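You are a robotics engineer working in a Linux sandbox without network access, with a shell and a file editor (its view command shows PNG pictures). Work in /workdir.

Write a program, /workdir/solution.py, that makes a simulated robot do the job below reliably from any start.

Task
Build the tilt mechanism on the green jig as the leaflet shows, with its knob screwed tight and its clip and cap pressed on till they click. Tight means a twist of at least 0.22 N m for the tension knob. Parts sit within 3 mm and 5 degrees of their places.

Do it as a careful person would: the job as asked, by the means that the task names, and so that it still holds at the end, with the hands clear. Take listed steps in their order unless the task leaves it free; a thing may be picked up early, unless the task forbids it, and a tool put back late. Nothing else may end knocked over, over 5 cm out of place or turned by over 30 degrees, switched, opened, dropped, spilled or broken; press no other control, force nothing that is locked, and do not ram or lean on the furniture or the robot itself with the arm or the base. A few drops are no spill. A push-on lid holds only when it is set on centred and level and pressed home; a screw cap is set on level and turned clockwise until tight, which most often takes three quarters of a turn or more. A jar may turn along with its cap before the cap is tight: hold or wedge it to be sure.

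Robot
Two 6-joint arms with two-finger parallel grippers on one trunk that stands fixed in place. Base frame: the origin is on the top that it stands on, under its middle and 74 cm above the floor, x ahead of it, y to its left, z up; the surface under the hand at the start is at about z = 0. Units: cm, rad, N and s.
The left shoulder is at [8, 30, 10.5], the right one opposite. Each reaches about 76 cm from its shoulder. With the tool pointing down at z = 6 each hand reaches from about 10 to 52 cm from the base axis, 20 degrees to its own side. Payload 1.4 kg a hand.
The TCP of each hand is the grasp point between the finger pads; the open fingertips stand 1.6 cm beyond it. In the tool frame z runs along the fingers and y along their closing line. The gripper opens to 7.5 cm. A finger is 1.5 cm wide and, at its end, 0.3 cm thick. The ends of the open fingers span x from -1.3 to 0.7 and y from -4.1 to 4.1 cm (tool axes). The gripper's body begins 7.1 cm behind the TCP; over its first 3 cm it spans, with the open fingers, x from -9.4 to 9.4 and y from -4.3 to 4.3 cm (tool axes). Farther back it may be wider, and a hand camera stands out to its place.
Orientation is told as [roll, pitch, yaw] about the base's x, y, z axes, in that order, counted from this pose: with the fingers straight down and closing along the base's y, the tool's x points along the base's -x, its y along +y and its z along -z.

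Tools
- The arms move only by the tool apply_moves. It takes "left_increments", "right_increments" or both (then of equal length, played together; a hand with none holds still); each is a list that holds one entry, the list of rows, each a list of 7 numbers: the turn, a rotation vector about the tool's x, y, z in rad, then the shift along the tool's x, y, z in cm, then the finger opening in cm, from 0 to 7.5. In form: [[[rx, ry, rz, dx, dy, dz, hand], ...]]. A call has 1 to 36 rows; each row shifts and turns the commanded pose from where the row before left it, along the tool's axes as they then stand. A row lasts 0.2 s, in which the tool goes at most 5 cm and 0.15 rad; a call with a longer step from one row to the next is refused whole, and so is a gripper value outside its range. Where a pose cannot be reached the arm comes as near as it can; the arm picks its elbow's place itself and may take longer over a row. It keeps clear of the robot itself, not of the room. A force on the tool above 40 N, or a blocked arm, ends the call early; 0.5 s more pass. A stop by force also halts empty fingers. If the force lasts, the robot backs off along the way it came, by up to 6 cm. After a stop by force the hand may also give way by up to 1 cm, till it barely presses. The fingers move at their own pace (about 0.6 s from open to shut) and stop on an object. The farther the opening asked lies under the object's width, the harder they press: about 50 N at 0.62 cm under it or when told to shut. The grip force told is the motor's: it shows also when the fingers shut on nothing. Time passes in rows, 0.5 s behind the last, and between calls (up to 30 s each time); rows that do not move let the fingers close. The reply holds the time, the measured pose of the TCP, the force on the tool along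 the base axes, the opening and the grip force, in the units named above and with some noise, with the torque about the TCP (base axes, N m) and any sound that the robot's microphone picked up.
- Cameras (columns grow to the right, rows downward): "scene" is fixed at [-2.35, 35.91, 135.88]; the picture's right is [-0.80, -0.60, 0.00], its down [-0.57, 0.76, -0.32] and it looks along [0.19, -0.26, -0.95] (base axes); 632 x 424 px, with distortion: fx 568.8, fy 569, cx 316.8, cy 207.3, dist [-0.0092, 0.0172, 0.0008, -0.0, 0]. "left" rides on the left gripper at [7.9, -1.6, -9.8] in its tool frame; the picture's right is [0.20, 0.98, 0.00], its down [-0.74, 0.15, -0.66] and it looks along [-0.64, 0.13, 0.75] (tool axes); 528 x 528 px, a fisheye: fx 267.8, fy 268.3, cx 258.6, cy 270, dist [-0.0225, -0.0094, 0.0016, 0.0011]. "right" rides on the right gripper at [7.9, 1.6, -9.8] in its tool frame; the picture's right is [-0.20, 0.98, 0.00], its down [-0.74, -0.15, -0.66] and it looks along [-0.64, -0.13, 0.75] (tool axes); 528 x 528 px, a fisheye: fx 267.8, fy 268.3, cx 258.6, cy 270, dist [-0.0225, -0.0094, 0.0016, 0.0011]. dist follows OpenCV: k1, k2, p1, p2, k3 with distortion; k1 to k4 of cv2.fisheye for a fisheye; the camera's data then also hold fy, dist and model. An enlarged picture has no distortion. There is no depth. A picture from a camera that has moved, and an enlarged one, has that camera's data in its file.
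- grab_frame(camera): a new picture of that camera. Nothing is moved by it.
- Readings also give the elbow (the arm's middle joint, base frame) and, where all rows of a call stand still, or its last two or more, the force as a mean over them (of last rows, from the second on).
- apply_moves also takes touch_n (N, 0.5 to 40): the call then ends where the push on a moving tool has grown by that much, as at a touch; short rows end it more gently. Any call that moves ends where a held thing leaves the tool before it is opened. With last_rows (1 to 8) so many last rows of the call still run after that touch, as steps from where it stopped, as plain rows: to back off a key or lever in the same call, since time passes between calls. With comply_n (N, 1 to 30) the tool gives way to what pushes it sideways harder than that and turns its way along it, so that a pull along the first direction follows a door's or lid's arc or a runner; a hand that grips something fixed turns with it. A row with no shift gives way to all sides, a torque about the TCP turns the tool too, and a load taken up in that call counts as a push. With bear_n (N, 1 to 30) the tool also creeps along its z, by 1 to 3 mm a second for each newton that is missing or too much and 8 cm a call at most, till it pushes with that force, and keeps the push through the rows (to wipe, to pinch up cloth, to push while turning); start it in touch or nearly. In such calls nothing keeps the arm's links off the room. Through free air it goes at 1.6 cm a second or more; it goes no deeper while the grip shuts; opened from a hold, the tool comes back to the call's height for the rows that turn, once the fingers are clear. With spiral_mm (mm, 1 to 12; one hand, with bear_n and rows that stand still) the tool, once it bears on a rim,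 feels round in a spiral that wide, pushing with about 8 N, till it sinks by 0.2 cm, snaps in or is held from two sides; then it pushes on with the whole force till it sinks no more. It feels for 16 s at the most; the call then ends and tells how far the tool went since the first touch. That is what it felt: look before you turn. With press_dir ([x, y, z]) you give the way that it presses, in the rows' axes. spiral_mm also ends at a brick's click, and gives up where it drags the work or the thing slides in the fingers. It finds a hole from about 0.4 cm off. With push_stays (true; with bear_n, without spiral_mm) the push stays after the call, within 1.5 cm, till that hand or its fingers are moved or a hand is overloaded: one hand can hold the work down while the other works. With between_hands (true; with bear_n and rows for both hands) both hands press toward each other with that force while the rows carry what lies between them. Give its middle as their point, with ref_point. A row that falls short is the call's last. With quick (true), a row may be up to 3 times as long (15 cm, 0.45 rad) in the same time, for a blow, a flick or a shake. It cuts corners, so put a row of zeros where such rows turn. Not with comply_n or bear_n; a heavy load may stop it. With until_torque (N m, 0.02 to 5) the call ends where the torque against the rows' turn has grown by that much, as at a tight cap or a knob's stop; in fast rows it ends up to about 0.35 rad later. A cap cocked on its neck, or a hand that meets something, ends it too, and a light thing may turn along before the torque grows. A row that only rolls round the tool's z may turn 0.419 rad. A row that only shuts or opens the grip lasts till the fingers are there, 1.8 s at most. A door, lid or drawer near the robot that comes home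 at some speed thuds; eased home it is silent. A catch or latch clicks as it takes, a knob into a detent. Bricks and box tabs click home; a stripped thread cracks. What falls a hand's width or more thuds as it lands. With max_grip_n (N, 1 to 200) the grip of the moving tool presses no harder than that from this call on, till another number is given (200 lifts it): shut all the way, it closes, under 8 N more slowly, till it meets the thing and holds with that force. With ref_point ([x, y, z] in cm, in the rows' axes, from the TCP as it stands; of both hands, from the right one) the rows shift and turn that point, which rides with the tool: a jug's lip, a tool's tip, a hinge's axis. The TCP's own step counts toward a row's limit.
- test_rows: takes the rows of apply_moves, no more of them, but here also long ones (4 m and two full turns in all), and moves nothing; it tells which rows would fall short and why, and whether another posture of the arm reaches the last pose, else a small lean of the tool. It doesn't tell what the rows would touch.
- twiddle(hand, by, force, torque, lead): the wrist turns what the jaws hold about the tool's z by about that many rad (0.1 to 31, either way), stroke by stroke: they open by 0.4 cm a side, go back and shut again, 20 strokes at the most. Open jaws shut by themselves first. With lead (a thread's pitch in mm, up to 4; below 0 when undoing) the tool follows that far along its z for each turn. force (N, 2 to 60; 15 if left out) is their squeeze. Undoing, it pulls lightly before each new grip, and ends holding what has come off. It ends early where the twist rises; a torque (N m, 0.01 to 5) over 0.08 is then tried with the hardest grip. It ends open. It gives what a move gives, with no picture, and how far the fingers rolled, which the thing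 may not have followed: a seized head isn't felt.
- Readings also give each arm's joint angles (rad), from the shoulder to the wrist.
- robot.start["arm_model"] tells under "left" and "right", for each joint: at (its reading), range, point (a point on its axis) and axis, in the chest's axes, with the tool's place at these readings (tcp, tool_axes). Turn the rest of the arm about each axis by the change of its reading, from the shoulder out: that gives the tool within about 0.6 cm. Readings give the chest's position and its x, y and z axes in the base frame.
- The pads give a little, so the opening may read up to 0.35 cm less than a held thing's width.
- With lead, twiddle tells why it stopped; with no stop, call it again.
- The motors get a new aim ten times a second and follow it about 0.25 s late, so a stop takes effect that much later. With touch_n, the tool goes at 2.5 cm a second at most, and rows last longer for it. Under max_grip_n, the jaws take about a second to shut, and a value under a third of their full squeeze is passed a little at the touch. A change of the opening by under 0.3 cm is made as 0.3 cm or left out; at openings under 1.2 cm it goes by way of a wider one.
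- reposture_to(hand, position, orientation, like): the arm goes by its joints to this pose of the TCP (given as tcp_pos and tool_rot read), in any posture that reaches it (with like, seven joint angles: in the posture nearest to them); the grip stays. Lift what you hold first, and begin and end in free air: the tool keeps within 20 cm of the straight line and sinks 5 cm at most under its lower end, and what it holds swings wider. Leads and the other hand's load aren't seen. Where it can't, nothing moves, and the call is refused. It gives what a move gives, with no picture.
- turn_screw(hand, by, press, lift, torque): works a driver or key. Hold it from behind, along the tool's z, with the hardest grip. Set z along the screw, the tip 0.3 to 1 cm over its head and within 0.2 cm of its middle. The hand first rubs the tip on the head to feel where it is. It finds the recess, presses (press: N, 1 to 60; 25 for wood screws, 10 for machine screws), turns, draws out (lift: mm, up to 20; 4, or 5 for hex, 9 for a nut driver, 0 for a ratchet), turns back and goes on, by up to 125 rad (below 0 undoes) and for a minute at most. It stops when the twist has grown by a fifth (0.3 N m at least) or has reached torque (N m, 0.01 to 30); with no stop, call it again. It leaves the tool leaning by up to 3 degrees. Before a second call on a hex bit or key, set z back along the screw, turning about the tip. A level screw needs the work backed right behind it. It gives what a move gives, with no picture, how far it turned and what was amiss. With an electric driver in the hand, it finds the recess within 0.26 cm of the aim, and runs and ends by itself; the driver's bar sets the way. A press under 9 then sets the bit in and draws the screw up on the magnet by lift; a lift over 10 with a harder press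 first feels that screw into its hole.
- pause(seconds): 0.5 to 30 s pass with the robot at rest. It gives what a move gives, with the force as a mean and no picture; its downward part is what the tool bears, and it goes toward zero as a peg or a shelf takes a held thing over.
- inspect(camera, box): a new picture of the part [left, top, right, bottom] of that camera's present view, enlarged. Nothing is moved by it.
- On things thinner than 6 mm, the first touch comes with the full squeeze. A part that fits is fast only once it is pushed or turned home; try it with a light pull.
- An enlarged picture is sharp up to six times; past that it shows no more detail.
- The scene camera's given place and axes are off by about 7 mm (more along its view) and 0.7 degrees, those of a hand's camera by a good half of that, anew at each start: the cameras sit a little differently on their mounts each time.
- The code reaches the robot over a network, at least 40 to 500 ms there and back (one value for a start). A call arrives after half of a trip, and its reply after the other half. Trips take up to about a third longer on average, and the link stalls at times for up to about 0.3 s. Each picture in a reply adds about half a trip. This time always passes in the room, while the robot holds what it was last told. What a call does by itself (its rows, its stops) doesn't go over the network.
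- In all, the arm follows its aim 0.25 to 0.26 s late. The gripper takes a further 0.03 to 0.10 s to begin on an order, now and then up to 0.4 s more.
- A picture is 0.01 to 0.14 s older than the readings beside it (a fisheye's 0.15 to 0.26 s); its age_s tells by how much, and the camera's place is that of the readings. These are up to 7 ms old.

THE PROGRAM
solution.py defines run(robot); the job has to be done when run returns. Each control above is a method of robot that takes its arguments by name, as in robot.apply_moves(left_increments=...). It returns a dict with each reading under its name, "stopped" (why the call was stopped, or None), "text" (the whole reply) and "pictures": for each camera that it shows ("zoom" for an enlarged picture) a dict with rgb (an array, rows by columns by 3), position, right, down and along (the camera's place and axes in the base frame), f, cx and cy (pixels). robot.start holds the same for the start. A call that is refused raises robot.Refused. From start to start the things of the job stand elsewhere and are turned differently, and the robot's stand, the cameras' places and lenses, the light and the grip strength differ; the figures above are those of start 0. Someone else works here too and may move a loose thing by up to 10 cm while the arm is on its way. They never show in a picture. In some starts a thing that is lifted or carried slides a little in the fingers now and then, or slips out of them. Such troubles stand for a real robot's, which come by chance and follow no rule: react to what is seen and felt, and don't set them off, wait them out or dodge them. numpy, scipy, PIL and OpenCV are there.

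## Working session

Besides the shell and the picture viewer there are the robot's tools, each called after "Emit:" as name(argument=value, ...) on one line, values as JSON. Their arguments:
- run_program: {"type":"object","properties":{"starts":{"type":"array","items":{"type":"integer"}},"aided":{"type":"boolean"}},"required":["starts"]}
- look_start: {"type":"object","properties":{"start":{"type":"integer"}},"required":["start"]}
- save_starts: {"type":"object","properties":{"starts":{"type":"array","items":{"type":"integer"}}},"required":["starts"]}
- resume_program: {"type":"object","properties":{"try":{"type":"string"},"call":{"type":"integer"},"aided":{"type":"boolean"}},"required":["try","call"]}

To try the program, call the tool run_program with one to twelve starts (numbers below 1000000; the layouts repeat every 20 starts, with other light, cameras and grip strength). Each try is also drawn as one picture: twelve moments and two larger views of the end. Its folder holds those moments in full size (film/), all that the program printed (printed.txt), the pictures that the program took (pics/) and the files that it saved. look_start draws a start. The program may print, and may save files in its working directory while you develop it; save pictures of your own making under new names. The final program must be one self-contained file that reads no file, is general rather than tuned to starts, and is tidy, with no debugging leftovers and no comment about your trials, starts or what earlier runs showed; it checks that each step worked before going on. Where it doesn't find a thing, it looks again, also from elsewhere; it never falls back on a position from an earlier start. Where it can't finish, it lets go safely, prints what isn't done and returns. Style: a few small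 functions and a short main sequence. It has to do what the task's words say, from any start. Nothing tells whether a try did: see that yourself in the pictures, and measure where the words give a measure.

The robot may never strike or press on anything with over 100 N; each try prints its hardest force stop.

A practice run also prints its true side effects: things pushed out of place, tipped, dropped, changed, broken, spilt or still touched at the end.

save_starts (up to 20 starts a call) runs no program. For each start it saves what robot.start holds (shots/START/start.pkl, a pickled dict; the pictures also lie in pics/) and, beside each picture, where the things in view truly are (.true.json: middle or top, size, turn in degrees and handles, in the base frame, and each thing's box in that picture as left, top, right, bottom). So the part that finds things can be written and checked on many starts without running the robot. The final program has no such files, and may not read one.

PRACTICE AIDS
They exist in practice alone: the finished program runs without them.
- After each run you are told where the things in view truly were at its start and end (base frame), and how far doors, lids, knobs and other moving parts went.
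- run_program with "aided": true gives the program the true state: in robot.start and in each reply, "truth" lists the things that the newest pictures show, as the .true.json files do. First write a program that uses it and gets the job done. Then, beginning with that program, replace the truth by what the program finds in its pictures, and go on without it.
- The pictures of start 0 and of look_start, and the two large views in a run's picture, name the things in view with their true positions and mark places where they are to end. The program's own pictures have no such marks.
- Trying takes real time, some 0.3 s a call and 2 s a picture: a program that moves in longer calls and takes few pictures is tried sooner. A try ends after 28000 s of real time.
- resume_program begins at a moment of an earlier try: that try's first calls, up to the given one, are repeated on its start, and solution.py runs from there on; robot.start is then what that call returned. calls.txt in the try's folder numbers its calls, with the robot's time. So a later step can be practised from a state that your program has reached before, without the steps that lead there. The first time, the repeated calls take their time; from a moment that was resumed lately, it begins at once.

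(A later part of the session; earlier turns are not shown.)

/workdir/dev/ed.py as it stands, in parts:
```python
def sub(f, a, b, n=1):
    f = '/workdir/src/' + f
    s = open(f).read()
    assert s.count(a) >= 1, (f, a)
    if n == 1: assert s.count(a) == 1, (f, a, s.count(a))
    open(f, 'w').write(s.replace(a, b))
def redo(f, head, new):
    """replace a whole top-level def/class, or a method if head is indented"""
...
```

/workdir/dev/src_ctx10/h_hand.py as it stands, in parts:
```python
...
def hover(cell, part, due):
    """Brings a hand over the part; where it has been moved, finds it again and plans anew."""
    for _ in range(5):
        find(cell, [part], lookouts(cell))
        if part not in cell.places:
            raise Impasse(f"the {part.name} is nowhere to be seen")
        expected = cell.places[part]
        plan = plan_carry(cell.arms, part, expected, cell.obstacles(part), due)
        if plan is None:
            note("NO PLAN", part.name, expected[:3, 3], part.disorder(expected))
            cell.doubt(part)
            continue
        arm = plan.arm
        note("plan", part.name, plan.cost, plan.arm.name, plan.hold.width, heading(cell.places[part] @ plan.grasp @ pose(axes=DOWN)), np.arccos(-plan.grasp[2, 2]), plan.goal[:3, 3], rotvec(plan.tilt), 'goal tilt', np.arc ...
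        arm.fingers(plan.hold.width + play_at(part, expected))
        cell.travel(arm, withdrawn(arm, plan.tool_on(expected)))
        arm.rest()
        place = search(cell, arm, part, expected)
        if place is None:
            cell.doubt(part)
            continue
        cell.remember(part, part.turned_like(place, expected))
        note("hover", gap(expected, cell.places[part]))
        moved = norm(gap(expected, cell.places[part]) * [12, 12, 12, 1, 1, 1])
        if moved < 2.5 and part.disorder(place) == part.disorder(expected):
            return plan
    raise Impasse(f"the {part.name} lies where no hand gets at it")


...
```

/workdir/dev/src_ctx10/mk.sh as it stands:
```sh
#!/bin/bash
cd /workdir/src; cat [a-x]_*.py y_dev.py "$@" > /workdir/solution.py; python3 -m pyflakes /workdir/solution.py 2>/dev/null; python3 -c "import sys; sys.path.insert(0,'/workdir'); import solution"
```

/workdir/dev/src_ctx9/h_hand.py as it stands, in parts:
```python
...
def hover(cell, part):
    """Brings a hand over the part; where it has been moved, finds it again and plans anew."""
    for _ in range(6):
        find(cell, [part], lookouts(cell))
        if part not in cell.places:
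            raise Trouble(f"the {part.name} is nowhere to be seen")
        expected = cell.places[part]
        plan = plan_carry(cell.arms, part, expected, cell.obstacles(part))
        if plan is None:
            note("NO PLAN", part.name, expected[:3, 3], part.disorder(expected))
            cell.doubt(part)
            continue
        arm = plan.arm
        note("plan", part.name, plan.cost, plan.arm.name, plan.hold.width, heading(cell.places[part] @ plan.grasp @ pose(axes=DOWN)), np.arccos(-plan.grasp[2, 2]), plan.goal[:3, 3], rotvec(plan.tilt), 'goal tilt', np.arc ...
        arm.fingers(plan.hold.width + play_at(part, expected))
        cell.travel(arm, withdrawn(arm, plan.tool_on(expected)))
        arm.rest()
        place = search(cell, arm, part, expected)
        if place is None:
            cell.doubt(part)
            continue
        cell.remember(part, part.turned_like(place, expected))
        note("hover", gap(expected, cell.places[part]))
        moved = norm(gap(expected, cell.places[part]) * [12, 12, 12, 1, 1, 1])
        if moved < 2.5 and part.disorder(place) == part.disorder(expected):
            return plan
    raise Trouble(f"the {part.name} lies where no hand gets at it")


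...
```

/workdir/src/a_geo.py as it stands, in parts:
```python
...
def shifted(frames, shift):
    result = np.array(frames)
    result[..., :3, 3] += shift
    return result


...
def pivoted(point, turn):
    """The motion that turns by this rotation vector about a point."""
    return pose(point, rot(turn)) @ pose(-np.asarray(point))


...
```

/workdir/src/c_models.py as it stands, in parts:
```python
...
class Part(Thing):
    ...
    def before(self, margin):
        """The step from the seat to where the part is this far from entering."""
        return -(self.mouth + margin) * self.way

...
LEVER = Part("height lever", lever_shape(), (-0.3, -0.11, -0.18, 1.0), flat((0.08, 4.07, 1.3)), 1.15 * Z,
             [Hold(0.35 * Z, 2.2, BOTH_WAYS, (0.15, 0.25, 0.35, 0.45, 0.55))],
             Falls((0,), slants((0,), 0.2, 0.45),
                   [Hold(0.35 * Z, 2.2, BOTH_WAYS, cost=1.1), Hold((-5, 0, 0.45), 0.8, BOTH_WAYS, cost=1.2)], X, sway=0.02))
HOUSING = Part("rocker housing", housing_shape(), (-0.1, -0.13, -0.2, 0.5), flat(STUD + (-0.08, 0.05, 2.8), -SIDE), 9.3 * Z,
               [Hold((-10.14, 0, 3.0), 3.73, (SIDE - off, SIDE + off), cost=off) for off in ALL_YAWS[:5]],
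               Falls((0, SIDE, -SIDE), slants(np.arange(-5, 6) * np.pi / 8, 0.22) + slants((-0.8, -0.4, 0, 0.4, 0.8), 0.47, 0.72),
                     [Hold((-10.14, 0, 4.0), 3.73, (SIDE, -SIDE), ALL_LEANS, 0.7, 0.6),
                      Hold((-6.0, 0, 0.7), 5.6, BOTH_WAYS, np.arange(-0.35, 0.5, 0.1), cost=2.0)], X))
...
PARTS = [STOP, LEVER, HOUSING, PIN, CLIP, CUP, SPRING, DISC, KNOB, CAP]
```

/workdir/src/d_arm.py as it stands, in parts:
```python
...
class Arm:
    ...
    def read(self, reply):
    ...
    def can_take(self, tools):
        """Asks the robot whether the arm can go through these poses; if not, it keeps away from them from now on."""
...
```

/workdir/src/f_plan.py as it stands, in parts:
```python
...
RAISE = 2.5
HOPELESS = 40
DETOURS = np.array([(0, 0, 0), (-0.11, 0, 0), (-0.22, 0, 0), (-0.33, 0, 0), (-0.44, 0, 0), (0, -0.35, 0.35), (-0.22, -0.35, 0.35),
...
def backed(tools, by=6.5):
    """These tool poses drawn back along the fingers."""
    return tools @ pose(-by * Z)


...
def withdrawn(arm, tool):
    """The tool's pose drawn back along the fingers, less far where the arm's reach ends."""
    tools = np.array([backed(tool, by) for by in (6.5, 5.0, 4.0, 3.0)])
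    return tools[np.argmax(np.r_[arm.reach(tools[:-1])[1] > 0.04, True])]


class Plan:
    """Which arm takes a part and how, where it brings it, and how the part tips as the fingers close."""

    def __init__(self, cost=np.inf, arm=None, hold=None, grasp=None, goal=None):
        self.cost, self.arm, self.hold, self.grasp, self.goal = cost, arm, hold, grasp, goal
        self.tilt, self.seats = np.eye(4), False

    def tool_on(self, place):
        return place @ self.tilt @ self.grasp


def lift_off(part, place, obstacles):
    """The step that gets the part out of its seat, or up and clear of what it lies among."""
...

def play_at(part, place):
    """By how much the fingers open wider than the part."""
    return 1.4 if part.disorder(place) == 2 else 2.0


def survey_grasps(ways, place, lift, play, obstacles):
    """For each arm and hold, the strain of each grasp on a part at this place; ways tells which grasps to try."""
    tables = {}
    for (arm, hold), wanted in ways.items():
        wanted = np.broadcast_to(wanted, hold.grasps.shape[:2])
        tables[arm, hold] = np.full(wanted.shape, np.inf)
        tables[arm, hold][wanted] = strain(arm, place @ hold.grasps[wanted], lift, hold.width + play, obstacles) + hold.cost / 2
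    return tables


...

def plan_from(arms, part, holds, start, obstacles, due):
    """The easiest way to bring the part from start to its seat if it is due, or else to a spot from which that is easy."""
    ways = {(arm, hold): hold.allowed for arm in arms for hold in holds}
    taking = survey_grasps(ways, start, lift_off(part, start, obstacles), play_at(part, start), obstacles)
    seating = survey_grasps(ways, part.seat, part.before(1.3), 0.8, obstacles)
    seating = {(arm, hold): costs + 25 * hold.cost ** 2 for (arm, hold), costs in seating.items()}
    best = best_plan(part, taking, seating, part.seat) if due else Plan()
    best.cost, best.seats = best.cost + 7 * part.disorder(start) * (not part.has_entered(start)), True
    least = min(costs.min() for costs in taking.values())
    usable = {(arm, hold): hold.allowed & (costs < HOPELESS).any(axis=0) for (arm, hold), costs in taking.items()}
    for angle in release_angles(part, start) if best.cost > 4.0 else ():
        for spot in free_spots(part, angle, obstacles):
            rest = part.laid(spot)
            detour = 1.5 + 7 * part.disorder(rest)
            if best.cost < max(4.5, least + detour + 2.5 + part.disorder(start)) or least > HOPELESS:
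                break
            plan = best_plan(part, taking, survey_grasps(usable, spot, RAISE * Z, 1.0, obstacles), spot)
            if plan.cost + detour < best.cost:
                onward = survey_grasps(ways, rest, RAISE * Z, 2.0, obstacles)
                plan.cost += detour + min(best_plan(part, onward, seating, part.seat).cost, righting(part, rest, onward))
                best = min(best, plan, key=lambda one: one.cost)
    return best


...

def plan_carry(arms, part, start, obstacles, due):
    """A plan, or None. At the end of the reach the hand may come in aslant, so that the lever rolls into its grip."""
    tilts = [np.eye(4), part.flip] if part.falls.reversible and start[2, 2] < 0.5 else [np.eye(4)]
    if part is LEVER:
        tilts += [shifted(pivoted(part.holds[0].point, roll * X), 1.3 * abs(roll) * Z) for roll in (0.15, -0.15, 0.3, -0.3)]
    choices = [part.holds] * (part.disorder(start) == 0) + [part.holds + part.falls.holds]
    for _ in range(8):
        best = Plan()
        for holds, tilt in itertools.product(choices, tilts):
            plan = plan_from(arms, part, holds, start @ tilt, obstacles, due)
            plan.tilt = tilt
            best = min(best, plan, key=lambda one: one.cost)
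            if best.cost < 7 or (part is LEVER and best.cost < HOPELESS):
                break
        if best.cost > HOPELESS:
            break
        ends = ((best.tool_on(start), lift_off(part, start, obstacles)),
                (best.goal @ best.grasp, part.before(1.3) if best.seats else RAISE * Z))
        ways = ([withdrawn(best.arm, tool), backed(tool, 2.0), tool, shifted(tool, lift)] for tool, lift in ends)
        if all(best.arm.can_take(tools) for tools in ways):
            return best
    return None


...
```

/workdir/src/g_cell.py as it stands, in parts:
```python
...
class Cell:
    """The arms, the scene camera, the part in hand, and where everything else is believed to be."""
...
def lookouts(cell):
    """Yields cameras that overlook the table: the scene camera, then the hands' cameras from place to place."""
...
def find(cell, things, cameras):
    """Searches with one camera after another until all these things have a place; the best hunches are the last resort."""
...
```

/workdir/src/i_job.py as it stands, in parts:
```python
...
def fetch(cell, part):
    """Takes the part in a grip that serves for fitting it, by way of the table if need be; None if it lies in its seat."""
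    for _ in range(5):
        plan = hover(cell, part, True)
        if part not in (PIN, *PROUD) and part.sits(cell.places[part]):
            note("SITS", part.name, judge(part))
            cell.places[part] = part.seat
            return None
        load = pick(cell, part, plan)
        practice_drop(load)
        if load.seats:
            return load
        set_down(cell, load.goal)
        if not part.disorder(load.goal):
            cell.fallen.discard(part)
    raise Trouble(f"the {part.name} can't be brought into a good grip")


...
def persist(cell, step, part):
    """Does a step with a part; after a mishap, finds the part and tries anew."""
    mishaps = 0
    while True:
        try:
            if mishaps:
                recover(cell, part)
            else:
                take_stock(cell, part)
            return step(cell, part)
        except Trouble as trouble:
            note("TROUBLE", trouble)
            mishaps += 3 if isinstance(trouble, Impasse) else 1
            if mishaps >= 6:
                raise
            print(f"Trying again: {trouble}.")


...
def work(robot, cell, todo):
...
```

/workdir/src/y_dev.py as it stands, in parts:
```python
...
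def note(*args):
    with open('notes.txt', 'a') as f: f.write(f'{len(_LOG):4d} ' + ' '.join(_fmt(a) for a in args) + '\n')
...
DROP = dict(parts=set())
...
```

```bash
cd /workdir/src; PYTHONPATH=/workdir/dev python3 - <<'EOF'
from ed import *
s=open('f_plan.py').read()
a=s.index('def play_at('); b=s.index('def survey_grasps(')
open('f_plan.py','w').write(s[:a]+s[b:])
sub('f_plan.py','HOPELESS = 40','CRAMPED, HOPELESS = 7, 40')
sub('f_plan.py','''    """Which arm takes a part and how, where it brings it, and how the part tips as the fingers close."""''',
'''    """Which arm takes a part and how, where it brings it, the open fingers' play, and how the part tips as they close."""''')
sub('f_plan.py','self.tilt, self.seats = np.eye(4), False','self.play, self.tilt, self.seats = 2.0, np.eye(4), False')
sub('f_plan.py','def plan_from(arms, part, holds, start, obstacles, due):','def plan_from(arms, part, holds, play, start, obstacles, due):')
sub('f_plan.py','lift_off(part, start, obstacles), play_at(part, start), obstacles)','lift_off(part, start, obstacles), play, obstacles)')
redo('f_plan.py','def plan_carry(','''def easiest_plan(arms, part, start, obstacles, due):
    """Tries the usual holds, then the spare ones too, then a narrower opening, as long as the plan is cramped.

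    At the end of the reach the hand may come in aslant, so that the lever rolls into its grip.
    """
    tilts = [np.eye(4), part.flip] if part.falls.reversible and start[2, 2] < 0.5 else [np.eye(4)]
    if part is LEVER:
        tilts += [shifted(pivoted(part.holds[0].point, roll * X), 1.3 * abs(roll) * Z) for roll in (0.15, -0.15, 0.3, -0.3)]
    disorder, every, best = part.disorder(start), part.holds + part.falls.holds, Plan()
    for holds, play in [(part.holds, 2.0)] * (disorder == 0) + [(every, 1.4 if disorder == 2 else 2.0), (every, 1.0)]:
        for tilt in tilts:
            plan = plan_from(arms, part, holds, play, start @ tilt, obstacles, due)
            plan.cost, plan.play, plan.tilt = plan.cost + 2 * (play < 1.4), play, tilt
            best = min(best, plan, key=lambda one: one.cost)
            if best.cost < (HOPELESS if part is LEVER else CRAMPED):
                break
        if best.cost < CRAMPED:
            break
    return best


def plan_carry(arms, part, start, obstacles, due):
    """The easiest plan that the robot agrees to, or None."""
    for _ in range(8):
        plan = easiest_plan(arms, part, start, obstacles, due)
        if plan.cost > HOPELESS:
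            break
        ends = ((plan.tool_on(start), lift_off(part, start, obstacles)),
                (plan.goal @ plan.grasp, part.before(1.3) if plan.seats else RAISE * Z))
        ways = ([withdrawn(plan.arm, tool), backed(tool, 2.0), tool, shifted(tool, lift)] for tool, lift in ends)
        if all(plan.arm.can_take(tools) for tools in ways):
            return plan
    return None
''')
sub('h_hand.py','plan.hold.width + play_at(part, expected)','plan.hold.width + plan.play')
sub('h_hand.py',"plan.arm.name, plan.hold.width, heading","plan.arm.name, plan.hold.width, plan.play, heading")
sub('i_job.py','''            mishaps += 3 if isinstance(trouble, Impasse) else 1
            if mishaps >= 6:''','''            mishaps += 4 if isinstance(trouble, Impasse) else 1
            if mishaps >= 9:''')
sub('h_hand.py','''    for _ in range(5):
        find(cell, [part], lookouts(cell))''','''    for _ in range(6):
        find(cell, [part], lookouts(cell))''')
EOF
./mk.sh z_all.py; cd ../dev; OMP_NUM_THREADS=1 python3 t2.py 0 6 10 18 | cut -c1-190; cat > ../src/z_drop.py <<'EOF'

def job(robot):
    seed = 1 + int(robot.start['pictures']['scene']['rgb'].sum())
    DROP.clear(); DROP.update(rng=np.random.default_rng(seed), late=0.3, early=0.6, last=14)
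    DROP['parts'] = [p for p in PARTS if DROP['rng'].random() < (0.25 if p in (LEVER, HOUSING) else 0.4)]
    note('DROPS', [p.name for p in DROP['parts']])
    work(robot, Cell(robot), list(PARTS))
EOF
cd ../src; ./mk.sh z_drop.py
```

```text
 0 stop 0.2l15|leve 1.6l25|hous 4.5l-25* 1.0l45|pin 1.5r45|clip 1.0r35|cup 1.2r25|spri 1.8r35|disc 1.0r35|knob 0.4r35|cap 1.4r45 8
 6 stop 0.1l5|leve 4.8l45|hous 3.1l25* 0.4l35|pin 1.5r45|clip 2.2l45*|cup 1.0l35|spri 1.2r45|disc 1.1r45|knob 0.5r45|cap 1.8l45 7
10 stop 0.1l5|leve 4.3l15 2.4r55|hous 1.7l35|pin 1.6r45|clip 2.7r65|cup 1.3r45|spri 1.0l35|disc 0.9l35|knob 0.5r45|cap 1.6l45 6
18 stop 0.2l15|leve 3.1l15 1.4r25|hous 3.4l-5* 0.9l45|pin 1.5r45|clip 1.1r35|cup 1.3r35|spri 3.4r65|disc 0.9r35|knob 1.7r35|cap 1.9r55 7
```

Emit:
run_program(starts=[191,192,194,195,196,197,198,199,205,200], aided=true)

```text
start 191: the program ran to its end; ended at 1559 s after 877 calls; force stops 0; side effects: none; picture: runs/034_start191/film.png
truly, at the start (base frame, cm): rubber stop middle [24.0, 16.2, 0.7], turned 6.0 degrees; height lever middle [33.6, 43.0, 0.7], turned -83.0 degrees; rocker housing middle [42.9, 33.2, 2.6], turned 3.0 degrees; pivot pin middle [26.7, -10.5, 2.6], turned -67.0 degrees; spring cup middle [44.4, -10.5, 0.6], turned -93.0 degrees; tension spring middle [53.3, -8.3, 2.0], turned -44.0 degrees; thrust disc middle [51.8, -24.4, 0.5], turned 41.0 degrees; pin clip middle [28.7, -14.9, 3.8], turned -67.0 degrees; tension knob middle [12.6, -14.8, 1.5], turned 31.0 degrees; knob cap middle [19.4, 30.6, 0.9], turned -54.0 degrees; pin rest middle [27.8, -12.7, 1.4], turned -67.0 degrees; mounting plate middle [41.4, 8.0, 6.6], turned -90.0 degrees; stock box middle [68.9, -38.0, 5.0],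 turned -92.0 degrees; tilt mechanism leaflet middle [66.8, 8.0, 13.3], turned -90.0 degrees; stock box middle [69.9, 55.0, 4.5], turned -87.0 degrees
truly, at the end (base frame, cm): height lever middle [35.9, 11.9, 2.0], turned -90.0 degrees; rocker housing middle [41.5, 8.1, 5.4], turned -90.0 degrees; pivot pin middle [41.6, 7.4, 3.9], turned -90.0 degrees; spring cup middle [41.5, 1.8, 6.0], turned -91.0 degrees; tension spring middle [41.6, 1.8, 7.7], turned -13.0 degrees; thrust disc middle [41.5, 1.8, 10.1], turned 102.0 degrees; pin clip middle [45.3, 7.4, 4.1], turned 89.0 degrees; tension knob middle [41.5, 1.7, 12.1], turned 107.0 degrees; knob cap middle [41.5, 1.7, 13.7], turned -123.0 degrees; pin rest middle [27.8, -12.7, 1.4], turned -67.0 degrees
Trying again: the rubber stop isn't between the fingers.
Trying again: the pin clip has slipped out of the fingers.
Trying again: the spring cup isn't between the fingers.
Trying again: the tension spring isn't between the fingers.

start 192: the program ran to its end; ended at 1570 s after 1145 calls; force stops 0; side effects: none; picture: runs/034_start192/film.png
truly, at the start (base frame, cm): rubber stop middle [22.1, 6.1, 0.7], turned 156.0 degrees; height lever middle [38.7, 49.6, 0.7], turned -156.0 degrees; rocker housing middle [34.4, 31.2, 2.6], turned -173.0 degrees; pivot pin middle [23.0, -3.0, 2.6], turned -73.0 degrees; spring cup middle [20.9, -18.0, 0.6], turned 8.0 degrees; tension spring middle [51.6, -5.7, 2.0], turned 88.0 degrees; thrust disc middle [44.9, -9.2, 0.5], turned -110.0 degrees; pin clip middle [24.6, -7.6, 3.8], turned -73.0 degrees; tension knob middle [45.5, -25.1, 1.5], turned 129.0 degrees; knob cap middle [18.3, 13.9, 0.9], turned 130.0 degrees; mounting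 plate middle [41.4, 13.0, 6.6], turned -90.0 degrees; stock box middle [68.9, -33.0, 5.0], turned -92.0 degrees; tilt mechanism leaflet middle [66.8, 14.4, 13.3], turned -91.0 degrees; pin rest middle [23.9, -5.3, 1.4], turned -73.0 degrees; stock box middle [69.9, 60.0, 4.5], turned -87.0 degrees
truly, at the end (base frame, cm): height lever middle [36.0, 17.0, 2.0], turned -90.0 degrees; rocker housing middle [41.4, 13.0, 5.4], turned -90.0 degrees; pivot pin middle [41.6, 12.5, 3.9], turned -90.0 degrees; spring cup middle [20.9, -18.0, 0.6], turned 8.0 degrees; tension spring middle [51.6, -5.7, 2.0], turned 88.0 degrees; thrust disc middle [44.9, -9.2, 0.5], turned -110.0 degrees; pin clip middle [23.4, 25.2, 2.2], turned 97.0 degrees; tension knob middle [45.5, -25.1, 1.5], turned 129.0 degrees; knob cap middle [18.3, 13.9, 0.9], turned 130.0 degrees; pin rest middle [23.3, 24.6, 1.4], turned -89.0 degrees
Trying again: the rubber stop is no longer under the hand.
Trying again: the rubber stop has slipped out of the fingers.
Trying again: the height lever has slipped out of the fingers.
Trying again: the pivot pin has slipped out of the fingers.
Trying again: the pin clip doesn't go into its seat.
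Trying again: the pin clip isn't between the fingers.
Trying again: the pin clip isn't between the fingers.
Trying again: the pin clip isn't between the fingers.
Trying again: the pin clip isn't between the fingers.
Trying again: the pin clip isn't between the fingers.
Trying again: the pin clip isn't between the fingers.
Trying again: the pin clip isn't between the fingers.
Stopped: the pin clip isn't between the fingers. Not fitted: pin clip, spring cup, tension spring, thrust disc, tension knob, knob cap.

start 194: the program ran to its end; ended at 1824 s after 1380 calls; force stops 0; side effects: none; picture: runs/034_start194/film.png
truly, at the start (base frame, cm): rubber stop middle [29.0, 40.7, 0.7], turned -114.0 degrees; height lever middle [41.1, 32.7, 0.7], turned 34.0 degrees; rocker housing middle [12.0, 10.5, 2.6], turned -63.0 degrees; pivot pin middle [36.2, -10.3, 2.6], turned -89.0 degrees; spring cup middle [36.2, -35.9, 0.6], turned -45.0 degrees; tension spring middle [25.4, -5.1, 2.0], turned 54.0 degrees; thrust disc middle [49.6, -20.9, 0.5], turned -45.0 degrees; pin clip middle [36.4, -15.1, 3.8], turned -89.0 degrees; tension knob middle [21.2, -11.7, 1.5], turned -85.0 degrees; knob cap middle [27.7, 50.2, 0.9], turned 99.0 degrees; pin rest middle [36.4, -12.7, 1.4], turned -89.0 degrees; mounting plate middle [41.4, 8.0, 6.6], turned -90.0 degrees; tilt mechanism leaflet middle [66.4, 13.7, 13.3], turned -89.0 degrees; stock box middle [68.9, -38.0, 5.0], turned -92.0 degrees; stock box middle [69.9, 55.0, 4.5], turned -87.0 degrees
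truly, at the end (base frame, cm): height lever middle [36.0, 12.0, 2.0], turned -90.0 degrees; rocker housing middle [41.4, 8.1, 5.4], turned -90.0 degrees; pivot pin middle [41.6, 7.5, 3.9], turned -90.0 degrees; spring cup middle [41.5, 1.8, 6.0], turned 26.0 degrees; tension spring middle [41.5, 1.8, 7.7], turned 60.0 degrees; thrust disc middle [41.4, 1.8, 10.1], turned -38.0 degrees; pin clip middle [45.3, 7.5, 4.1], turned -88.0 degrees; tension knob middle [41.4, 1.8, 12.1], turned -73.0 degrees; knob cap middle [41.4, 1.8, 13.7], turned 9.0 degrees
Trying again: the pivot pin has slipped out of the fingers.
Trying again: the pin clip doesn't go into its seat.
Trying again: the spring cup isn't between the fingers.
Trying again: the tension spring has slipped out of the fingers.
Trying again: the thrust disc has slipped out of the fingers.
Trying again: the thrust disc isn't between the fingers.

start 195: the program ran to its end; ended at 1049 s after 780 calls; force stops 0; side effects: none; picture: runs/034_start195/film.png
truly, at the start (base frame, cm): rubber stop middle [37.7, 26.6, 0.7], turned -56.0 degrees; height lever middle [25.1, 39.6, 0.7], turned -96.0 degrees; rocker housing middle [37.4, 18.4, 2.6], turned -14.0 degrees; pivot pin middle [36.4, -25.0, 2.6], turned -82.0 degrees; spring cup middle [45.7, -23.8, 0.6], turned 75.0 degrees; tension spring middle [24.6, -21.9, 2.0], turned 50.0 degrees; thrust disc middle [23.0, -6.3, 0.5], turned -86.0 degrees; pin clip middle [37.1, -29.8, 3.8], turned -82.0 degrees; tension knob middle [47.8, -33.6, 1.5], turned -62.0 degrees; knob cap middle [15.6, 19.2, 0.9], turned 93.0 degrees; pin rest middle [36.8, -27.4, 1.4], turned -82.0 degrees; mounting plate middle [41.4, -2.0, 6.6], turned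 -90.0 degrees; stock box middle [69.9, 45.0, 4.5], turned -87.0 degrees; stock box middle [68.9, -48.0, 5.0], turned -92.0 degrees; tilt mechanism leaflet middle [65.1, 1.1, 13.3], turned -90.0 degrees
truly, at the end (base frame, cm): rubber stop middle [41.5, 5.4, 2.0], turned -83.0 degrees; height lever middle [36.1, 2.0, 2.0], turned -90.0 degrees; rocker housing middle [41.4, -1.9, 5.4], turned -90.0 degrees; pivot pin middle [41.4, -2.5, 3.9], turned -90.0 degrees; spring cup middle [45.7, -23.8, 0.6], turned 75.0 degrees; tension spring middle [24.6, -21.9, 2.0], turned 50.0 degrees; thrust disc middle [23.0, -6.3, 0.5], turned -86.0 degrees; pin clip middle [52.2, -3.0, 1.0], turned -113.0 degrees; tension knob middle [47.8, -33.6, 1.5], turned -62.0 degrees; knob cap middle [15.6, 19.2, 0.9], turned 93.0 degrees; pin rest middle [36.9, -27.5, 1.4], turned -82.0 degrees
Trying again: the pivot pin has slipped out of the fingers.
Trying again: the pin clip isn't between the fingers.
Trying again: the pin clip lies where no hand gets at it.
Stopped: the pin clip lies where no hand gets at it. Not fitted: pin clip, spring cup, tension spring, thrust disc, tension knob, knob cap.

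start 196: the program ran to its end; ended at 1313 s after 1026 calls; force stops 0; side effects: none; picture: runs/034_start196/film.png
truly, at the start (base frame, cm): rubber stop middle [34.7, -8.0, 0.7], turned 47.0 degrees; height lever middle [47.8, 52.5, 0.7], turned 146.0 degrees; rocker housing middle [20.5, 47.2, 2.6], turned -158.0 degrees; pivot pin middle [44.2, -5.1, 2.6], turned -106.0 degrees; spring cup middle [29.8, -24.4, 0.6], turned -141.0 degrees; tension spring middle [19.6, -4.1, 2.0], turned -80.0 degrees; thrust disc middle [26.8, -10.7, 0.5], turned 19.0 degrees; pin clip middle [43.0, -9.8, 3.8], turned -106.0 degrees; tension knob middle [49.2, -23.3, 1.5], turned -81.0 degrees; knob cap middle [23.2, 25.9, 0.9], turned 32.0 degrees; mounting plate middle [41.4, 13.0, 6.6], turned -90.0 degrees; tilt mechanism leaflet middle [64.1, 20.6, 13.3], turned -85.0 degrees; pin rest middle [43.7, -7.5, 1.4], turned -106.0 degrees; stock box middle [68.9, -33.0, 5.0], turned -92.0 degrees; stock box middle [69.9, 60.0, 4.5], turned -87.0 degrees
truly, at the end (base frame, cm): height lever middle [36.0, 16.9, 2.0], turned -90.0 degrees; rocker housing middle [41.5, 13.0, 5.4], turned -90.0 degrees; pivot pin middle [41.6, 12.4, 3.9], turned -90.0 degrees; spring cup middle [41.5, 6.7, 6.0], turned 65.0 degrees; tension spring middle [41.6, 6.8, 7.7], turned 55.0 degrees; thrust disc middle [41.5, 6.8, 10.1], turned 48.0 degrees; pin clip middle [45.3, 12.4, 4.1], turned -91.0 degrees; tension knob middle [41.5, 6.7, 12.1], turned -73.0 degrees; knob cap middle [41.5, 6.7, 13.7], turned -29.0 degrees
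Trying again: the rubber stop isn't between the fingers.
Trying again: the pin clip isn't between the fingers.
Trying again: the pin clip isn't between the fingers.
Trying again: the pin clip isn't between the fingers.
Trying again: the spring cup has slipped out of the fingers.
Trying again: the tension spring has slipped out of the fingers.

start 197: the program ran to its end; ended at 1278 s after 914 calls; force stops 0; side effects: none; picture: runs/034_start197/film.png
truly, at the start (base frame, cm): rubber stop middle [24.7, 15.3, 0.7], turned -73.0 degrees; height lever middle [29.1, 38.8, 0.7], turned 46.0 degrees; rocker housing middle [46.7, 43.7, 2.6], turned -100.0 degrees; pivot pin middle [39.3, -14.2, 2.6], turned -96.0 degrees; spring cup middle [32.5, -31.4, 0.6], turned -116.0 degrees; tension spring middle [24.8, -4.8, 2.0], turned -136.0 degrees; thrust disc middle [46.5, -27.9, 0.5], turned 170.0 degrees; pin clip middle [38.9, -19.0, 3.8], turned -96.0 degrees; tension knob middle [9.7, -14.8, 1.5], turned 96.0 degrees; knob cap middle [48.8, 27.2, 0.9], turned -168.0 degrees; pin rest middle [39.2, -16.6, 1.4], turned -96.0 degrees; mounting plate middle [41.4, 8.0, 6.6], turned -90.0 degrees; stock box middle [68.9, -38.0, 5.0], turned -92.0 degrees; tilt mechanism leaflet middle [64.7, 7.7, 13.3], turned -89.0 degrees; stock box middle [69.9, 55.0, 4.5], turned -87.0 degrees
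truly, at the end (base frame, cm): height lever middle [36.0, 12.1, 2.0], turned -90.0 degrees; rocker housing middle [41.5, 8.1, 5.4], turned -90.0 degrees; pivot pin middle [41.5, 7.5, 3.9], turned -90.0 degrees; spring cup middle [41.3, 1.8, 6.0], turned -70.0 degrees; tension spring middle [41.4, 1.8, 7.7], turned -106.0 degrees; thrust disc middle [41.4, 1.8, 10.1], turned -146.0 degrees; pin clip middle [45.2, 7.5, 4.1], turned -89.0 degrees; tension knob middle [41.4, 1.8, 12.1], turned 153.0 degrees; knob cap middle [41.4, 1.8, 13.8], turned 147.0 degrees
Trying again: the rubber stop has slipped out of the fingers.
Trying again: the rubber stop isn't between the fingers.
Trying again: the hand doesn't get down to the rubber stop.
Trying again: the hand doesn't get down to the rubber stop.
Trying again: the thrust disc isn't between the fingers.

start 198: the program ran to its end; ended at 1390 s after 1139 calls; force stops 0; side effects: none; picture: runs/034_start198/film.png
truly, at the start (base frame, cm): rubber stop middle [22.6, 0.0, 0.7], turned -137.0 degrees; height lever middle [48.6, 32.3, 0.7], turned 87.0 degrees; rocker housing middle [40.3, 42.0, 2.6], turned 158.0 degrees; pivot pin middle [42.9, -20.4, 2.6], turned -113.0 degrees; spring cup middle [24.1, -15.9, 0.6], turned -103.0 degrees; tension spring middle [66.0, -23.6, 2.0], turned -166.0 degrees; thrust disc middle [47.0, -33.8, 0.5], turned 15.0 degrees; pin clip middle [41.1, -24.9, 3.8], turned -113.0 degrees; tension knob middle [15.9, -40.0, 1.5], turned 10.0 degrees; knob cap middle [43.3, 15.5, 0.9], turned 27.0 degrees; pin rest middle [42.1, -22.7, 1.4], turned -113.0 degrees; mounting plate middle [41.4, -2.0, 6.6], turned -90.0 degrees; stock box middle [69.9,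 45.0, 4.5], turned -87.0 degrees; stock box middle [68.9, -48.0, 5.0], turned -92.0 degrees; tilt mechanism leaflet middle [64.2, 2.0, 13.3], turned -95.0 degrees
truly, at the end (base frame, cm): height lever middle [35.9, 2.0, 2.0], turned -90.0 degrees; rocker housing middle [41.4, -1.9, 5.4], turned -90.0 degrees; pivot pin middle [41.6, -2.5, 3.9], turned -91.0 degrees; spring cup middle [41.5, -8.2, 6.0], turned -73.0 degrees; tension spring middle [70.1, -39.6, 12.0], turned -169.0 degrees; thrust disc middle [47.0, -33.8, 0.5], turned 15.0 degrees; pin clip middle [45.3, -2.5, 4.1], turned -89.0 degrees; tension knob middle [15.9, -40.0, 1.5], turned 10.0 degrees; knob cap middle [43.3, 15.5, 0.9], turned 27.0 degrees
Trying again: the rocker housing has slipped out of the fingers.
Trying again: the pivot pin has slipped out of the fingers.
Trying again: the pin clip has swung round in the fingers.
Trying again: the pin clip isn't between the fingers.
Trying again: the tension spring has slipped out of the fingers.
Trying again: the tension spring is nowhere to be seen.
Stopped: the tension spring is nowhere to be seen. Not fitted: tension spring, thrust disc, tension knob, knob cap.

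start 199: the program ran to its end; ended at 1588 s after 1058 calls; force stops 0; side effects: none; picture: runs/034_start199/film.png
truly, at the start (base frame, cm): rubber stop middle [28.5, 40.1, 0.7], turned 52.0 degrees; height lever middle [32.1, 51.0, 0.7], turned -137.0 degrees; rocker housing middle [17.1, -0.8, 2.6], turned -166.0 degrees; pivot pin middle [40.6, -14.3, 2.6], turned -88.0 degrees; spring cup middle [51.5, -27.3, 0.6], turned 42.0 degrees; tension spring middle [31.4, -30.1, 2.0], turned 85.0 degrees; thrust disc middle [9.2, -15.6, 0.5], turned 42.0 degrees; pin clip middle [40.9, -19.2, 3.8], turned -88.0 degrees; tension knob middle [28.5, -36.9, 1.5], turned 21.0 degrees; knob cap middle [2.0, 10.7, 0.9], turned 146.0 degrees; pin rest middle [40.8, -16.8, 1.4], turned -88.0 degrees; tilt mechanism leaflet middle [59.8, 14.2, 13.3], turned -92.0 degrees; stock box middle [63.9, -43.0, 5.0], turned -92.0 degrees; mounting plate middle [36.4, 3.0, 6.6], turned -90.0 degrees; stock box middle [64.9, 50.0, 4.5], turned -87.0 degrees
truly, at the end (base frame, cm): rubber stop middle [36.4, 10.4, 2.0], turned -8.0 degrees; height lever middle [31.0, 6.9, 2.0], turned -90.0 degrees; rocker housing middle [36.4, 3.0, 5.4], turned -90.0 degrees; pivot pin middle [36.4, 2.4, 3.9], turned -90.0 degrees; spring cup middle [36.5, -3.3, 6.0], turned 58.0 degrees; tension spring middle [36.5, -3.3, 7.7], turned 114.0 degrees; thrust disc middle [36.5, -3.3, 10.1], turned 117.0 degrees; pin clip middle [40.3, 2.4, 4.1], turned -90.0 degrees; tension knob middle [36.4, -3.3, 12.1], turned 18.0 degrees; knob cap middle [36.4, -3.3, 13.7], turned 47.0 degrees
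Trying again: the pivot pin has slipped out of the fingers.
Trying again: the knob cap has slipped out of the fingers.

start 205: the program ran to its end; ended at 1511 s after 1045 calls; force stops 1, the hardest at 44 N; side effects: none; picture: runs/034_start205/film.png
truly, at the start (base frame, cm): rubber stop middle [29.2, 19.1, 0.7], turned -41.0 degrees; height lever middle [41.5, 44.1, 0.7], turned -74.0 degrees; rocker housing middle [21.9, 26.5, 2.6], turned 86.0 degrees; pivot pin middle [39.4, -3.9, 2.6], turned -91.0 degrees; spring cup middle [48.3, -10.1, 0.6], turned 8.0 degrees; tension spring middle [27.7, -8.0, 2.0], turned -85.0 degrees; thrust disc middle [28.2, -30.7, 0.5], turned 8.0 degrees; pin clip middle [39.4, -8.7, 3.8], turned -91.0 degrees; tension knob middle [21.9, -2.1, 1.5], turned 91.0 degrees; knob cap middle [43.1, 32.3, 0.9], turned -33.0 degrees; mounting plate middle [41.4, 13.0, 6.6], turned -90.0 degrees; tilt mechanism leaflet middle [63.6, 26.1, 13.3], turned -86.0 degrees; pin rest middle [39.5, -6.3, 1.4], turned -91.0 degrees; stock box middle [68.9, -33.0, 5.0], turned -92.0 degrees; stock box middle [69.9, 60.0, 4.5], turned -87.0 degrees
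truly, at the end (base frame, cm): rubber stop middle [41.4, 20.4, 2.0], turned -27.0 degrees; height lever middle [36.0, 17.0, 2.0], turned -90.0 degrees; rocker housing middle [41.4, 13.1, 5.4], turned -90.0 degrees; pivot pin middle [41.6, 12.5, 3.9], turned 90.0 degrees; spring cup middle [48.3, -10.1, 0.6], turned 8.0 degrees; tension spring middle [27.7, -8.0, 2.0], turned -85.0 degrees; thrust disc middle [28.2, -30.7, 0.5], turned 8.0 degrees; pin clip middle [45.3, 12.5, 4.2], turned 90.0 degrees; tension knob middle [21.9, -2.1, 1.5], turned 91.0 degrees; knob cap middle [43.1, 32.3, 0.9], turned -33.0 degrees
Trying again: the pivot pin isn't between the fingers.
Trying again: the pin clip doesn't go into its seat.
Trying again: the pin clip isn't between the fingers.
Trying again: the pin clip isn't between the fingers.
Trying again: the pin clip isn't between the fingers.
Trying again: the pin clip isn't between the fingers.
Stopped: the pin clip lies where no hand gets at it. Not fitted: pin clip, spring cup, tension spring, thrust disc, tension knob, knob cap.

start 200: the program ran to its end; ended at 1655 s after 996 calls; force stops 0; side effects: none; picture: runs/034_start200/film.png
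truly, at the start (base frame, cm): rubber stop middle [30.2, 16.3, 0.7], turned -146.0 degrees; height lever middle [27.5, 36.7, 0.7], turned -161.0 degrees; rocker housing middle [49.9, 32.4, 2.6], turned 78.0 degrees; pivot pin middle [34.2, -20.2, 2.6], turned -101.0 degrees; spring cup middle [21.8, -9.9, 0.6], turned -140.0 degrees; tension spring middle [9.6, -15.9, 2.0], turned -120.0 degrees; thrust disc middle [27.1, -36.6, 0.5], turned -142.0 degrees; pin clip middle [33.4, -24.9, 3.8], turned -101.0 degrees; tension knob middle [47.5, -23.8, 1.5], turned 35.0 degrees; knob cap middle [22.3, -1.3, 0.9], turned 166.0 degrees; pin rest middle [33.9, -22.6, 1.4], turned -101.0 degrees; mounting plate middle [41.4, -2.0, 6.6], turned -90.0 degrees; stock box middle [69.9, 45.0, 4.5], turned -87.0 degrees; stock box middle [68.9, -48.0, 5.0], turned -92.0 degrees; tilt mechanism leaflet middle [65.0, -2.6, 13.3], turned -92.0 degrees
truly, at the end (base frame, cm): height lever middle [36.0, 2.0, 2.0], turned -90.0 degrees; rocker housing middle [41.4, -1.8, 5.4], turned -90.0 degrees; pivot pin middle [41.4, -2.5, 3.9], turned -90.0 degrees; spring cup middle [41.5, -8.1, 6.0], turned -125.0 degrees; tension spring middle [41.6, -8.1, 7.7], turned 120.0 degrees; thrust disc middle [41.5, -8.1, 10.1], turned -68.0 degrees; pin clip middle [45.3, -2.5, 4.1], turned -89.0 degrees; tension knob middle [41.5, -8.2, 12.1], turned 62.0 degrees; knob cap middle [41.5, -8.2, 13.7], turned -52.0 degrees; pin rest middle [33.9, -22.6, 1.4], turned -101.0 degrees
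Trying again: the height lever has slipped out of the fingers.
Trying again: the knob cap has slipped out of the fingers.
Trying again: the hand doesn't get down to the knob cap.
```

```bash
cd /workdir/runs; F='TROUBLE\|plan \|>>\| fallen\|hover\| grip \|PRACT\|CONFIRM\|NO PLAN\|HUNCH\|SITS\|route\|FED\|THUMB\|PECK\|DROPS'; grep DROPS 034_*/notes.txt; awk '/CHECKPOINT pivot pin$/{f=1} f' 034_start192/notes.txt | grep "$F" | cut -c1-175 | head -64
```

```text
034_start191/notes.txt:   0 DROPS ['rubber stop', 'pin clip', 'spring cup', 'tension spring', 'knob cap']
034_start192/notes.txt:   0 DROPS ['rubber stop', 'height lever', 'pivot pin', 'tension knob']
034_start194/notes.txt:   0 DROPS ['pivot pin', 'spring cup', 'tension spring', 'thrust disc', 'tension knob']
034_start195/notes.txt:   0 DROPS ['pivot pin', 'pin clip', 'tension spring']
034_start196/notes.txt:   0 DROPS ['rubber stop', 'pin clip', 'spring cup', 'tension spring']
034_start197/notes.txt:   0 DROPS ['rubber stop', 'height lever', 'thrust disc', 'knob cap']
034_start198/notes.txt:   0 DROPS ['rocker housing', 'pivot pin', 'tension spring', 'thrust disc']
034_start199/notes.txt:   0 DROPS ['rubber stop', 'pivot pin', 'knob cap']
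034_start200/notes.txt:   0 DROPS ['height lever', 'knob cap']
034_start205/notes.txt:   0 DROPS ['pivot pin', 'pin clip', 'tension knob']
 374 plan pivot pin 2.20 right 1.80 2.00 0.30 0.45 [-3.30 -0.47 4.00] [0.00 0.00 0.00] goal tilt 0.00 True
 378 hover [-0.04 0.13 -0.41 -0.17 0.63 0.15]
 388 grip 1.67 52.80 [0.30 2.70 2.50] [-0.87 0.00 1.40]
 391 PRACTICE DROP at row 20 of 29
 392 TROUBLE the pivot pin has slipped out of the fingers
 399 fallen pivot pin scene 0.33 62.21 2 est-true [-8.56 -17.15 1.22] tilt 81 est tilt 13.22
 400 fallen pivot pin scene 0.70 105.00 2 est-true [-0.27 -0.30 -0.58] tilt 81 est tilt 2.62
 401 fallen pivot pin scene 0.41 76.58 2 est-true [-8.45 -17.11 1.31] tilt 81 est tilt 16.25
 415 fallen pivot pin left 0.38 55.80 1 est-true [-1.95 0.22 -0.90] tilt 81 est tilt 3.67
 416 fallen pivot pin left 0.49 59.44 2 est-true [-1.71 0.33 0.16] tilt 81 est tilt 28.37
 417 fallen pivot pin left 0.37 54.30 2 est-true [-2.63 -2.53 2.44] tilt 81 est tilt 46.53
 422 fallen pivot pin left 0.56 85.27 2 est-true [-0.09 0.94 1.26] tilt 81 est tilt 23.77
 424 fallen pivot pin left 0.44 79.80 1 est-true [-7.35 0.35 -0.94] tilt 81 est tilt 3.69
 425 fallen pivot pin left 0.38 45.91 2 est-true [-4.18 -1.67 0.46] tilt 81 est tilt 18.93
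 426 fallen pivot pin left 0.46 56.72 2 est-true [0.60 -4.20 0.36] tilt 81 est tilt 20.57
 431 fallen pivot pin left 0.56 52.36 2 est-true [-0.64 -0.00 -0.52] tilt 81 est tilt 4.72
 432 fallen pivot pin left 0.36 65.08 2 est-true [-1.54 -3.54 3.07] tilt 81 est tilt 46.68
 433 fallen pivot pin left 0.33 58.54 2 est-true [-4.39 2.27 -0.16] tilt 81 est tilt 21.80
 434 fallen pivot pin left 0.18 36.42 1 est-true [-5.84 -1.64 -0.93] tilt 81 est tilt 3.67
 439 fallen pivot pin left 0.56 84.37 2 est-true [0.43 0.81 1.53] tilt 81 est tilt 21.63
 440 fallen pivot pin left 0.37 62.43 2 est-true [-3.35 -4.43 3.04] tilt 81 est tilt 46.67
 441 fallen pivot pin left 0.41 43.98 2 est-true [-2.06 1.69 0.42] tilt 81 est tilt 19.67
 442 fallen pivot pin left 0.42 77.77 0 est-true [-2.13 -1.89 1.58] tilt 81 est tilt 1.68
 457 fallen pivot pin right 0.69 75.75 1 est-true [-1.42 0.01 -1.05] tilt 81 est tilt 3.66
 459 plan pivot pin 8.53 right 1.80 2.00 0.66 0.55 [-3.30 -0.47 4.00] [0.00 0.00 0.00] goal tilt 0.00 True
 463 fallen pivot pin right 0.61 107.57 2 est-true [-0.12 0.30 -0.45] tilt 81 est tilt 5.09
 463 hover [4.73 -7.38 -11.35 0.98 0.81 0.13]
 465 plan pivot pin 12.27 right 1.80 1.40 0.46 0.45 [-20.16 9.84 0.88] [0.00 0.00 0.00] goal tilt 0.06 False
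 469 fallen pivot pin right 0.68 126.13 2 est-true [-0.12 0.13 -0.36] tilt 81 est tilt 6.29
 469 hover [0.62 -1.03 -1.08 -0.02 -0.12 0.03]
 485 grip 1.65 53.20 [-2.00 -4.90 1.70] [-1.06 -0.01 1.53]
 496 plan pivot pin 9.36 right 1.80 2.00 0.79 0.45 [-3.30 -0.47 4.00] [0.00 0.00 0.00] goal tilt 0.00 True
 500 fallen pivot pin right 0.76 136.65 1 est-true [-0.32 0.32 0.23] tilt 93 est tilt 3.82
 500 hover [-0.11 0.11 0.33 -0.01 0.30 0.25]
 515 grip 1.65 53.20 [-1.60 -7.60 -0.60] [-0.79 -0.00 1.50]
 519 PECK pivot pin [0.00 0.00 0.00]
 559 FED pivot pin 0.38 False [0.25 2.67 0.35 -0.38 -0.02 0.03] TRUE [-0.20 -0.50 4.00] yaw -90.0 tilt 91
 564 CONFIRM pivot pin 0.74 [-0.01 0.56 1.16 -0.50 0.22 0.05] TRUE [-0.30 -0.50 3.90] yaw -89.0 tilt 90
 570 plan pin clip 2.61 left 1.19 2.00 -1.29 0.45 [3.85 -0.47 1.30] [0.00 0.00 0.00] goal tilt 0.00 True
 576 hover [0.06 -0.39 1.49 0.16 -0.57 0.10]
 586 grip 1.12 52.90 [1.90 -3.00 2.40] [2.26 0.01 5.66]
 590 PECK pin clip [0.00 0.00 0.00]
 615 PECK pin clip [0.00 0.00 0.00]
 640 PECK pin clip [-0.14 -0.00 -0.00]
 657 PECK pin clip [0.14 0.00 0.00]
 677 PECK pin clip [-0.28 -0.00 -0.00]
 691 PECK pin clip [0.28 0.00 0.00]
 715 PECK pin clip [-0.42 -0.00 -0.00]
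 727 PECK pin clip [0.42 0.00 0.00]
 750 PECK pin clip [0.00 0.00 0.00]
 770 TROUBLE the pin clip doesn't go into its seat
 795 THUMB pivot pin False [-0.70 3.71 0.96 0.09 -0.26 -0.05] TRUE [0.20 -0.50 3.90] yaw -90.0 tilt 90
 799 plan pin clip 2.61 left 1.19 2.00 -1.27 0.45 [3.85 -0.47 1.30] [0.00 0.00 0.00] goal tilt 0.00 True
 805 hover [0.00 0.04 4.72 -1.30 2.51 -0.01]
 807 plan pin clip 2.61 left 1.19 2.00 -1.18 0.45 [3.85 -0.47 1.30] [0.00 0.00 0.00] goal tilt 0.00 True
 811 hover [-0.02 -0.01 4.75 -0.38 0.34 -0.06]
 823 grip 0.00 41.30 [-1.20 1.60 0.40] [2.25 0.03 5.64]
 823 TROUBLE the pin clip isn't between the fingers
 830 fallen pin clip scene 0.59 108.52 2 est-true [0.23 1.47 -0.91] tilt 90 est tilt 113.65
 832 plan pin clip 24.15 left 2.37 1.40 -1.33 1.95 [-14.00 17.21 0.33] [0.00 0.00 0.00] goal tilt 1.51 False
 836 fallen pin clip left 0.56 73.46 2 est-true [-0.06 2.41 0.46] tilt 90 est tilt 14.34
 836 hover [96.11 25.10 2.22 -0.69 2.76 -2.45]
 838 plan pin clip 15.03 left 2.37 1.40 -1.29 0.25 [3.85 -0.47 1.30] [0.00 0.00 0.00] goal tilt 0.00 True
 842 fallen pin clip left 0.50 77.53 2 est-true [-0.22 2.80 0.28] tilt 90 est tilt 108.30
```

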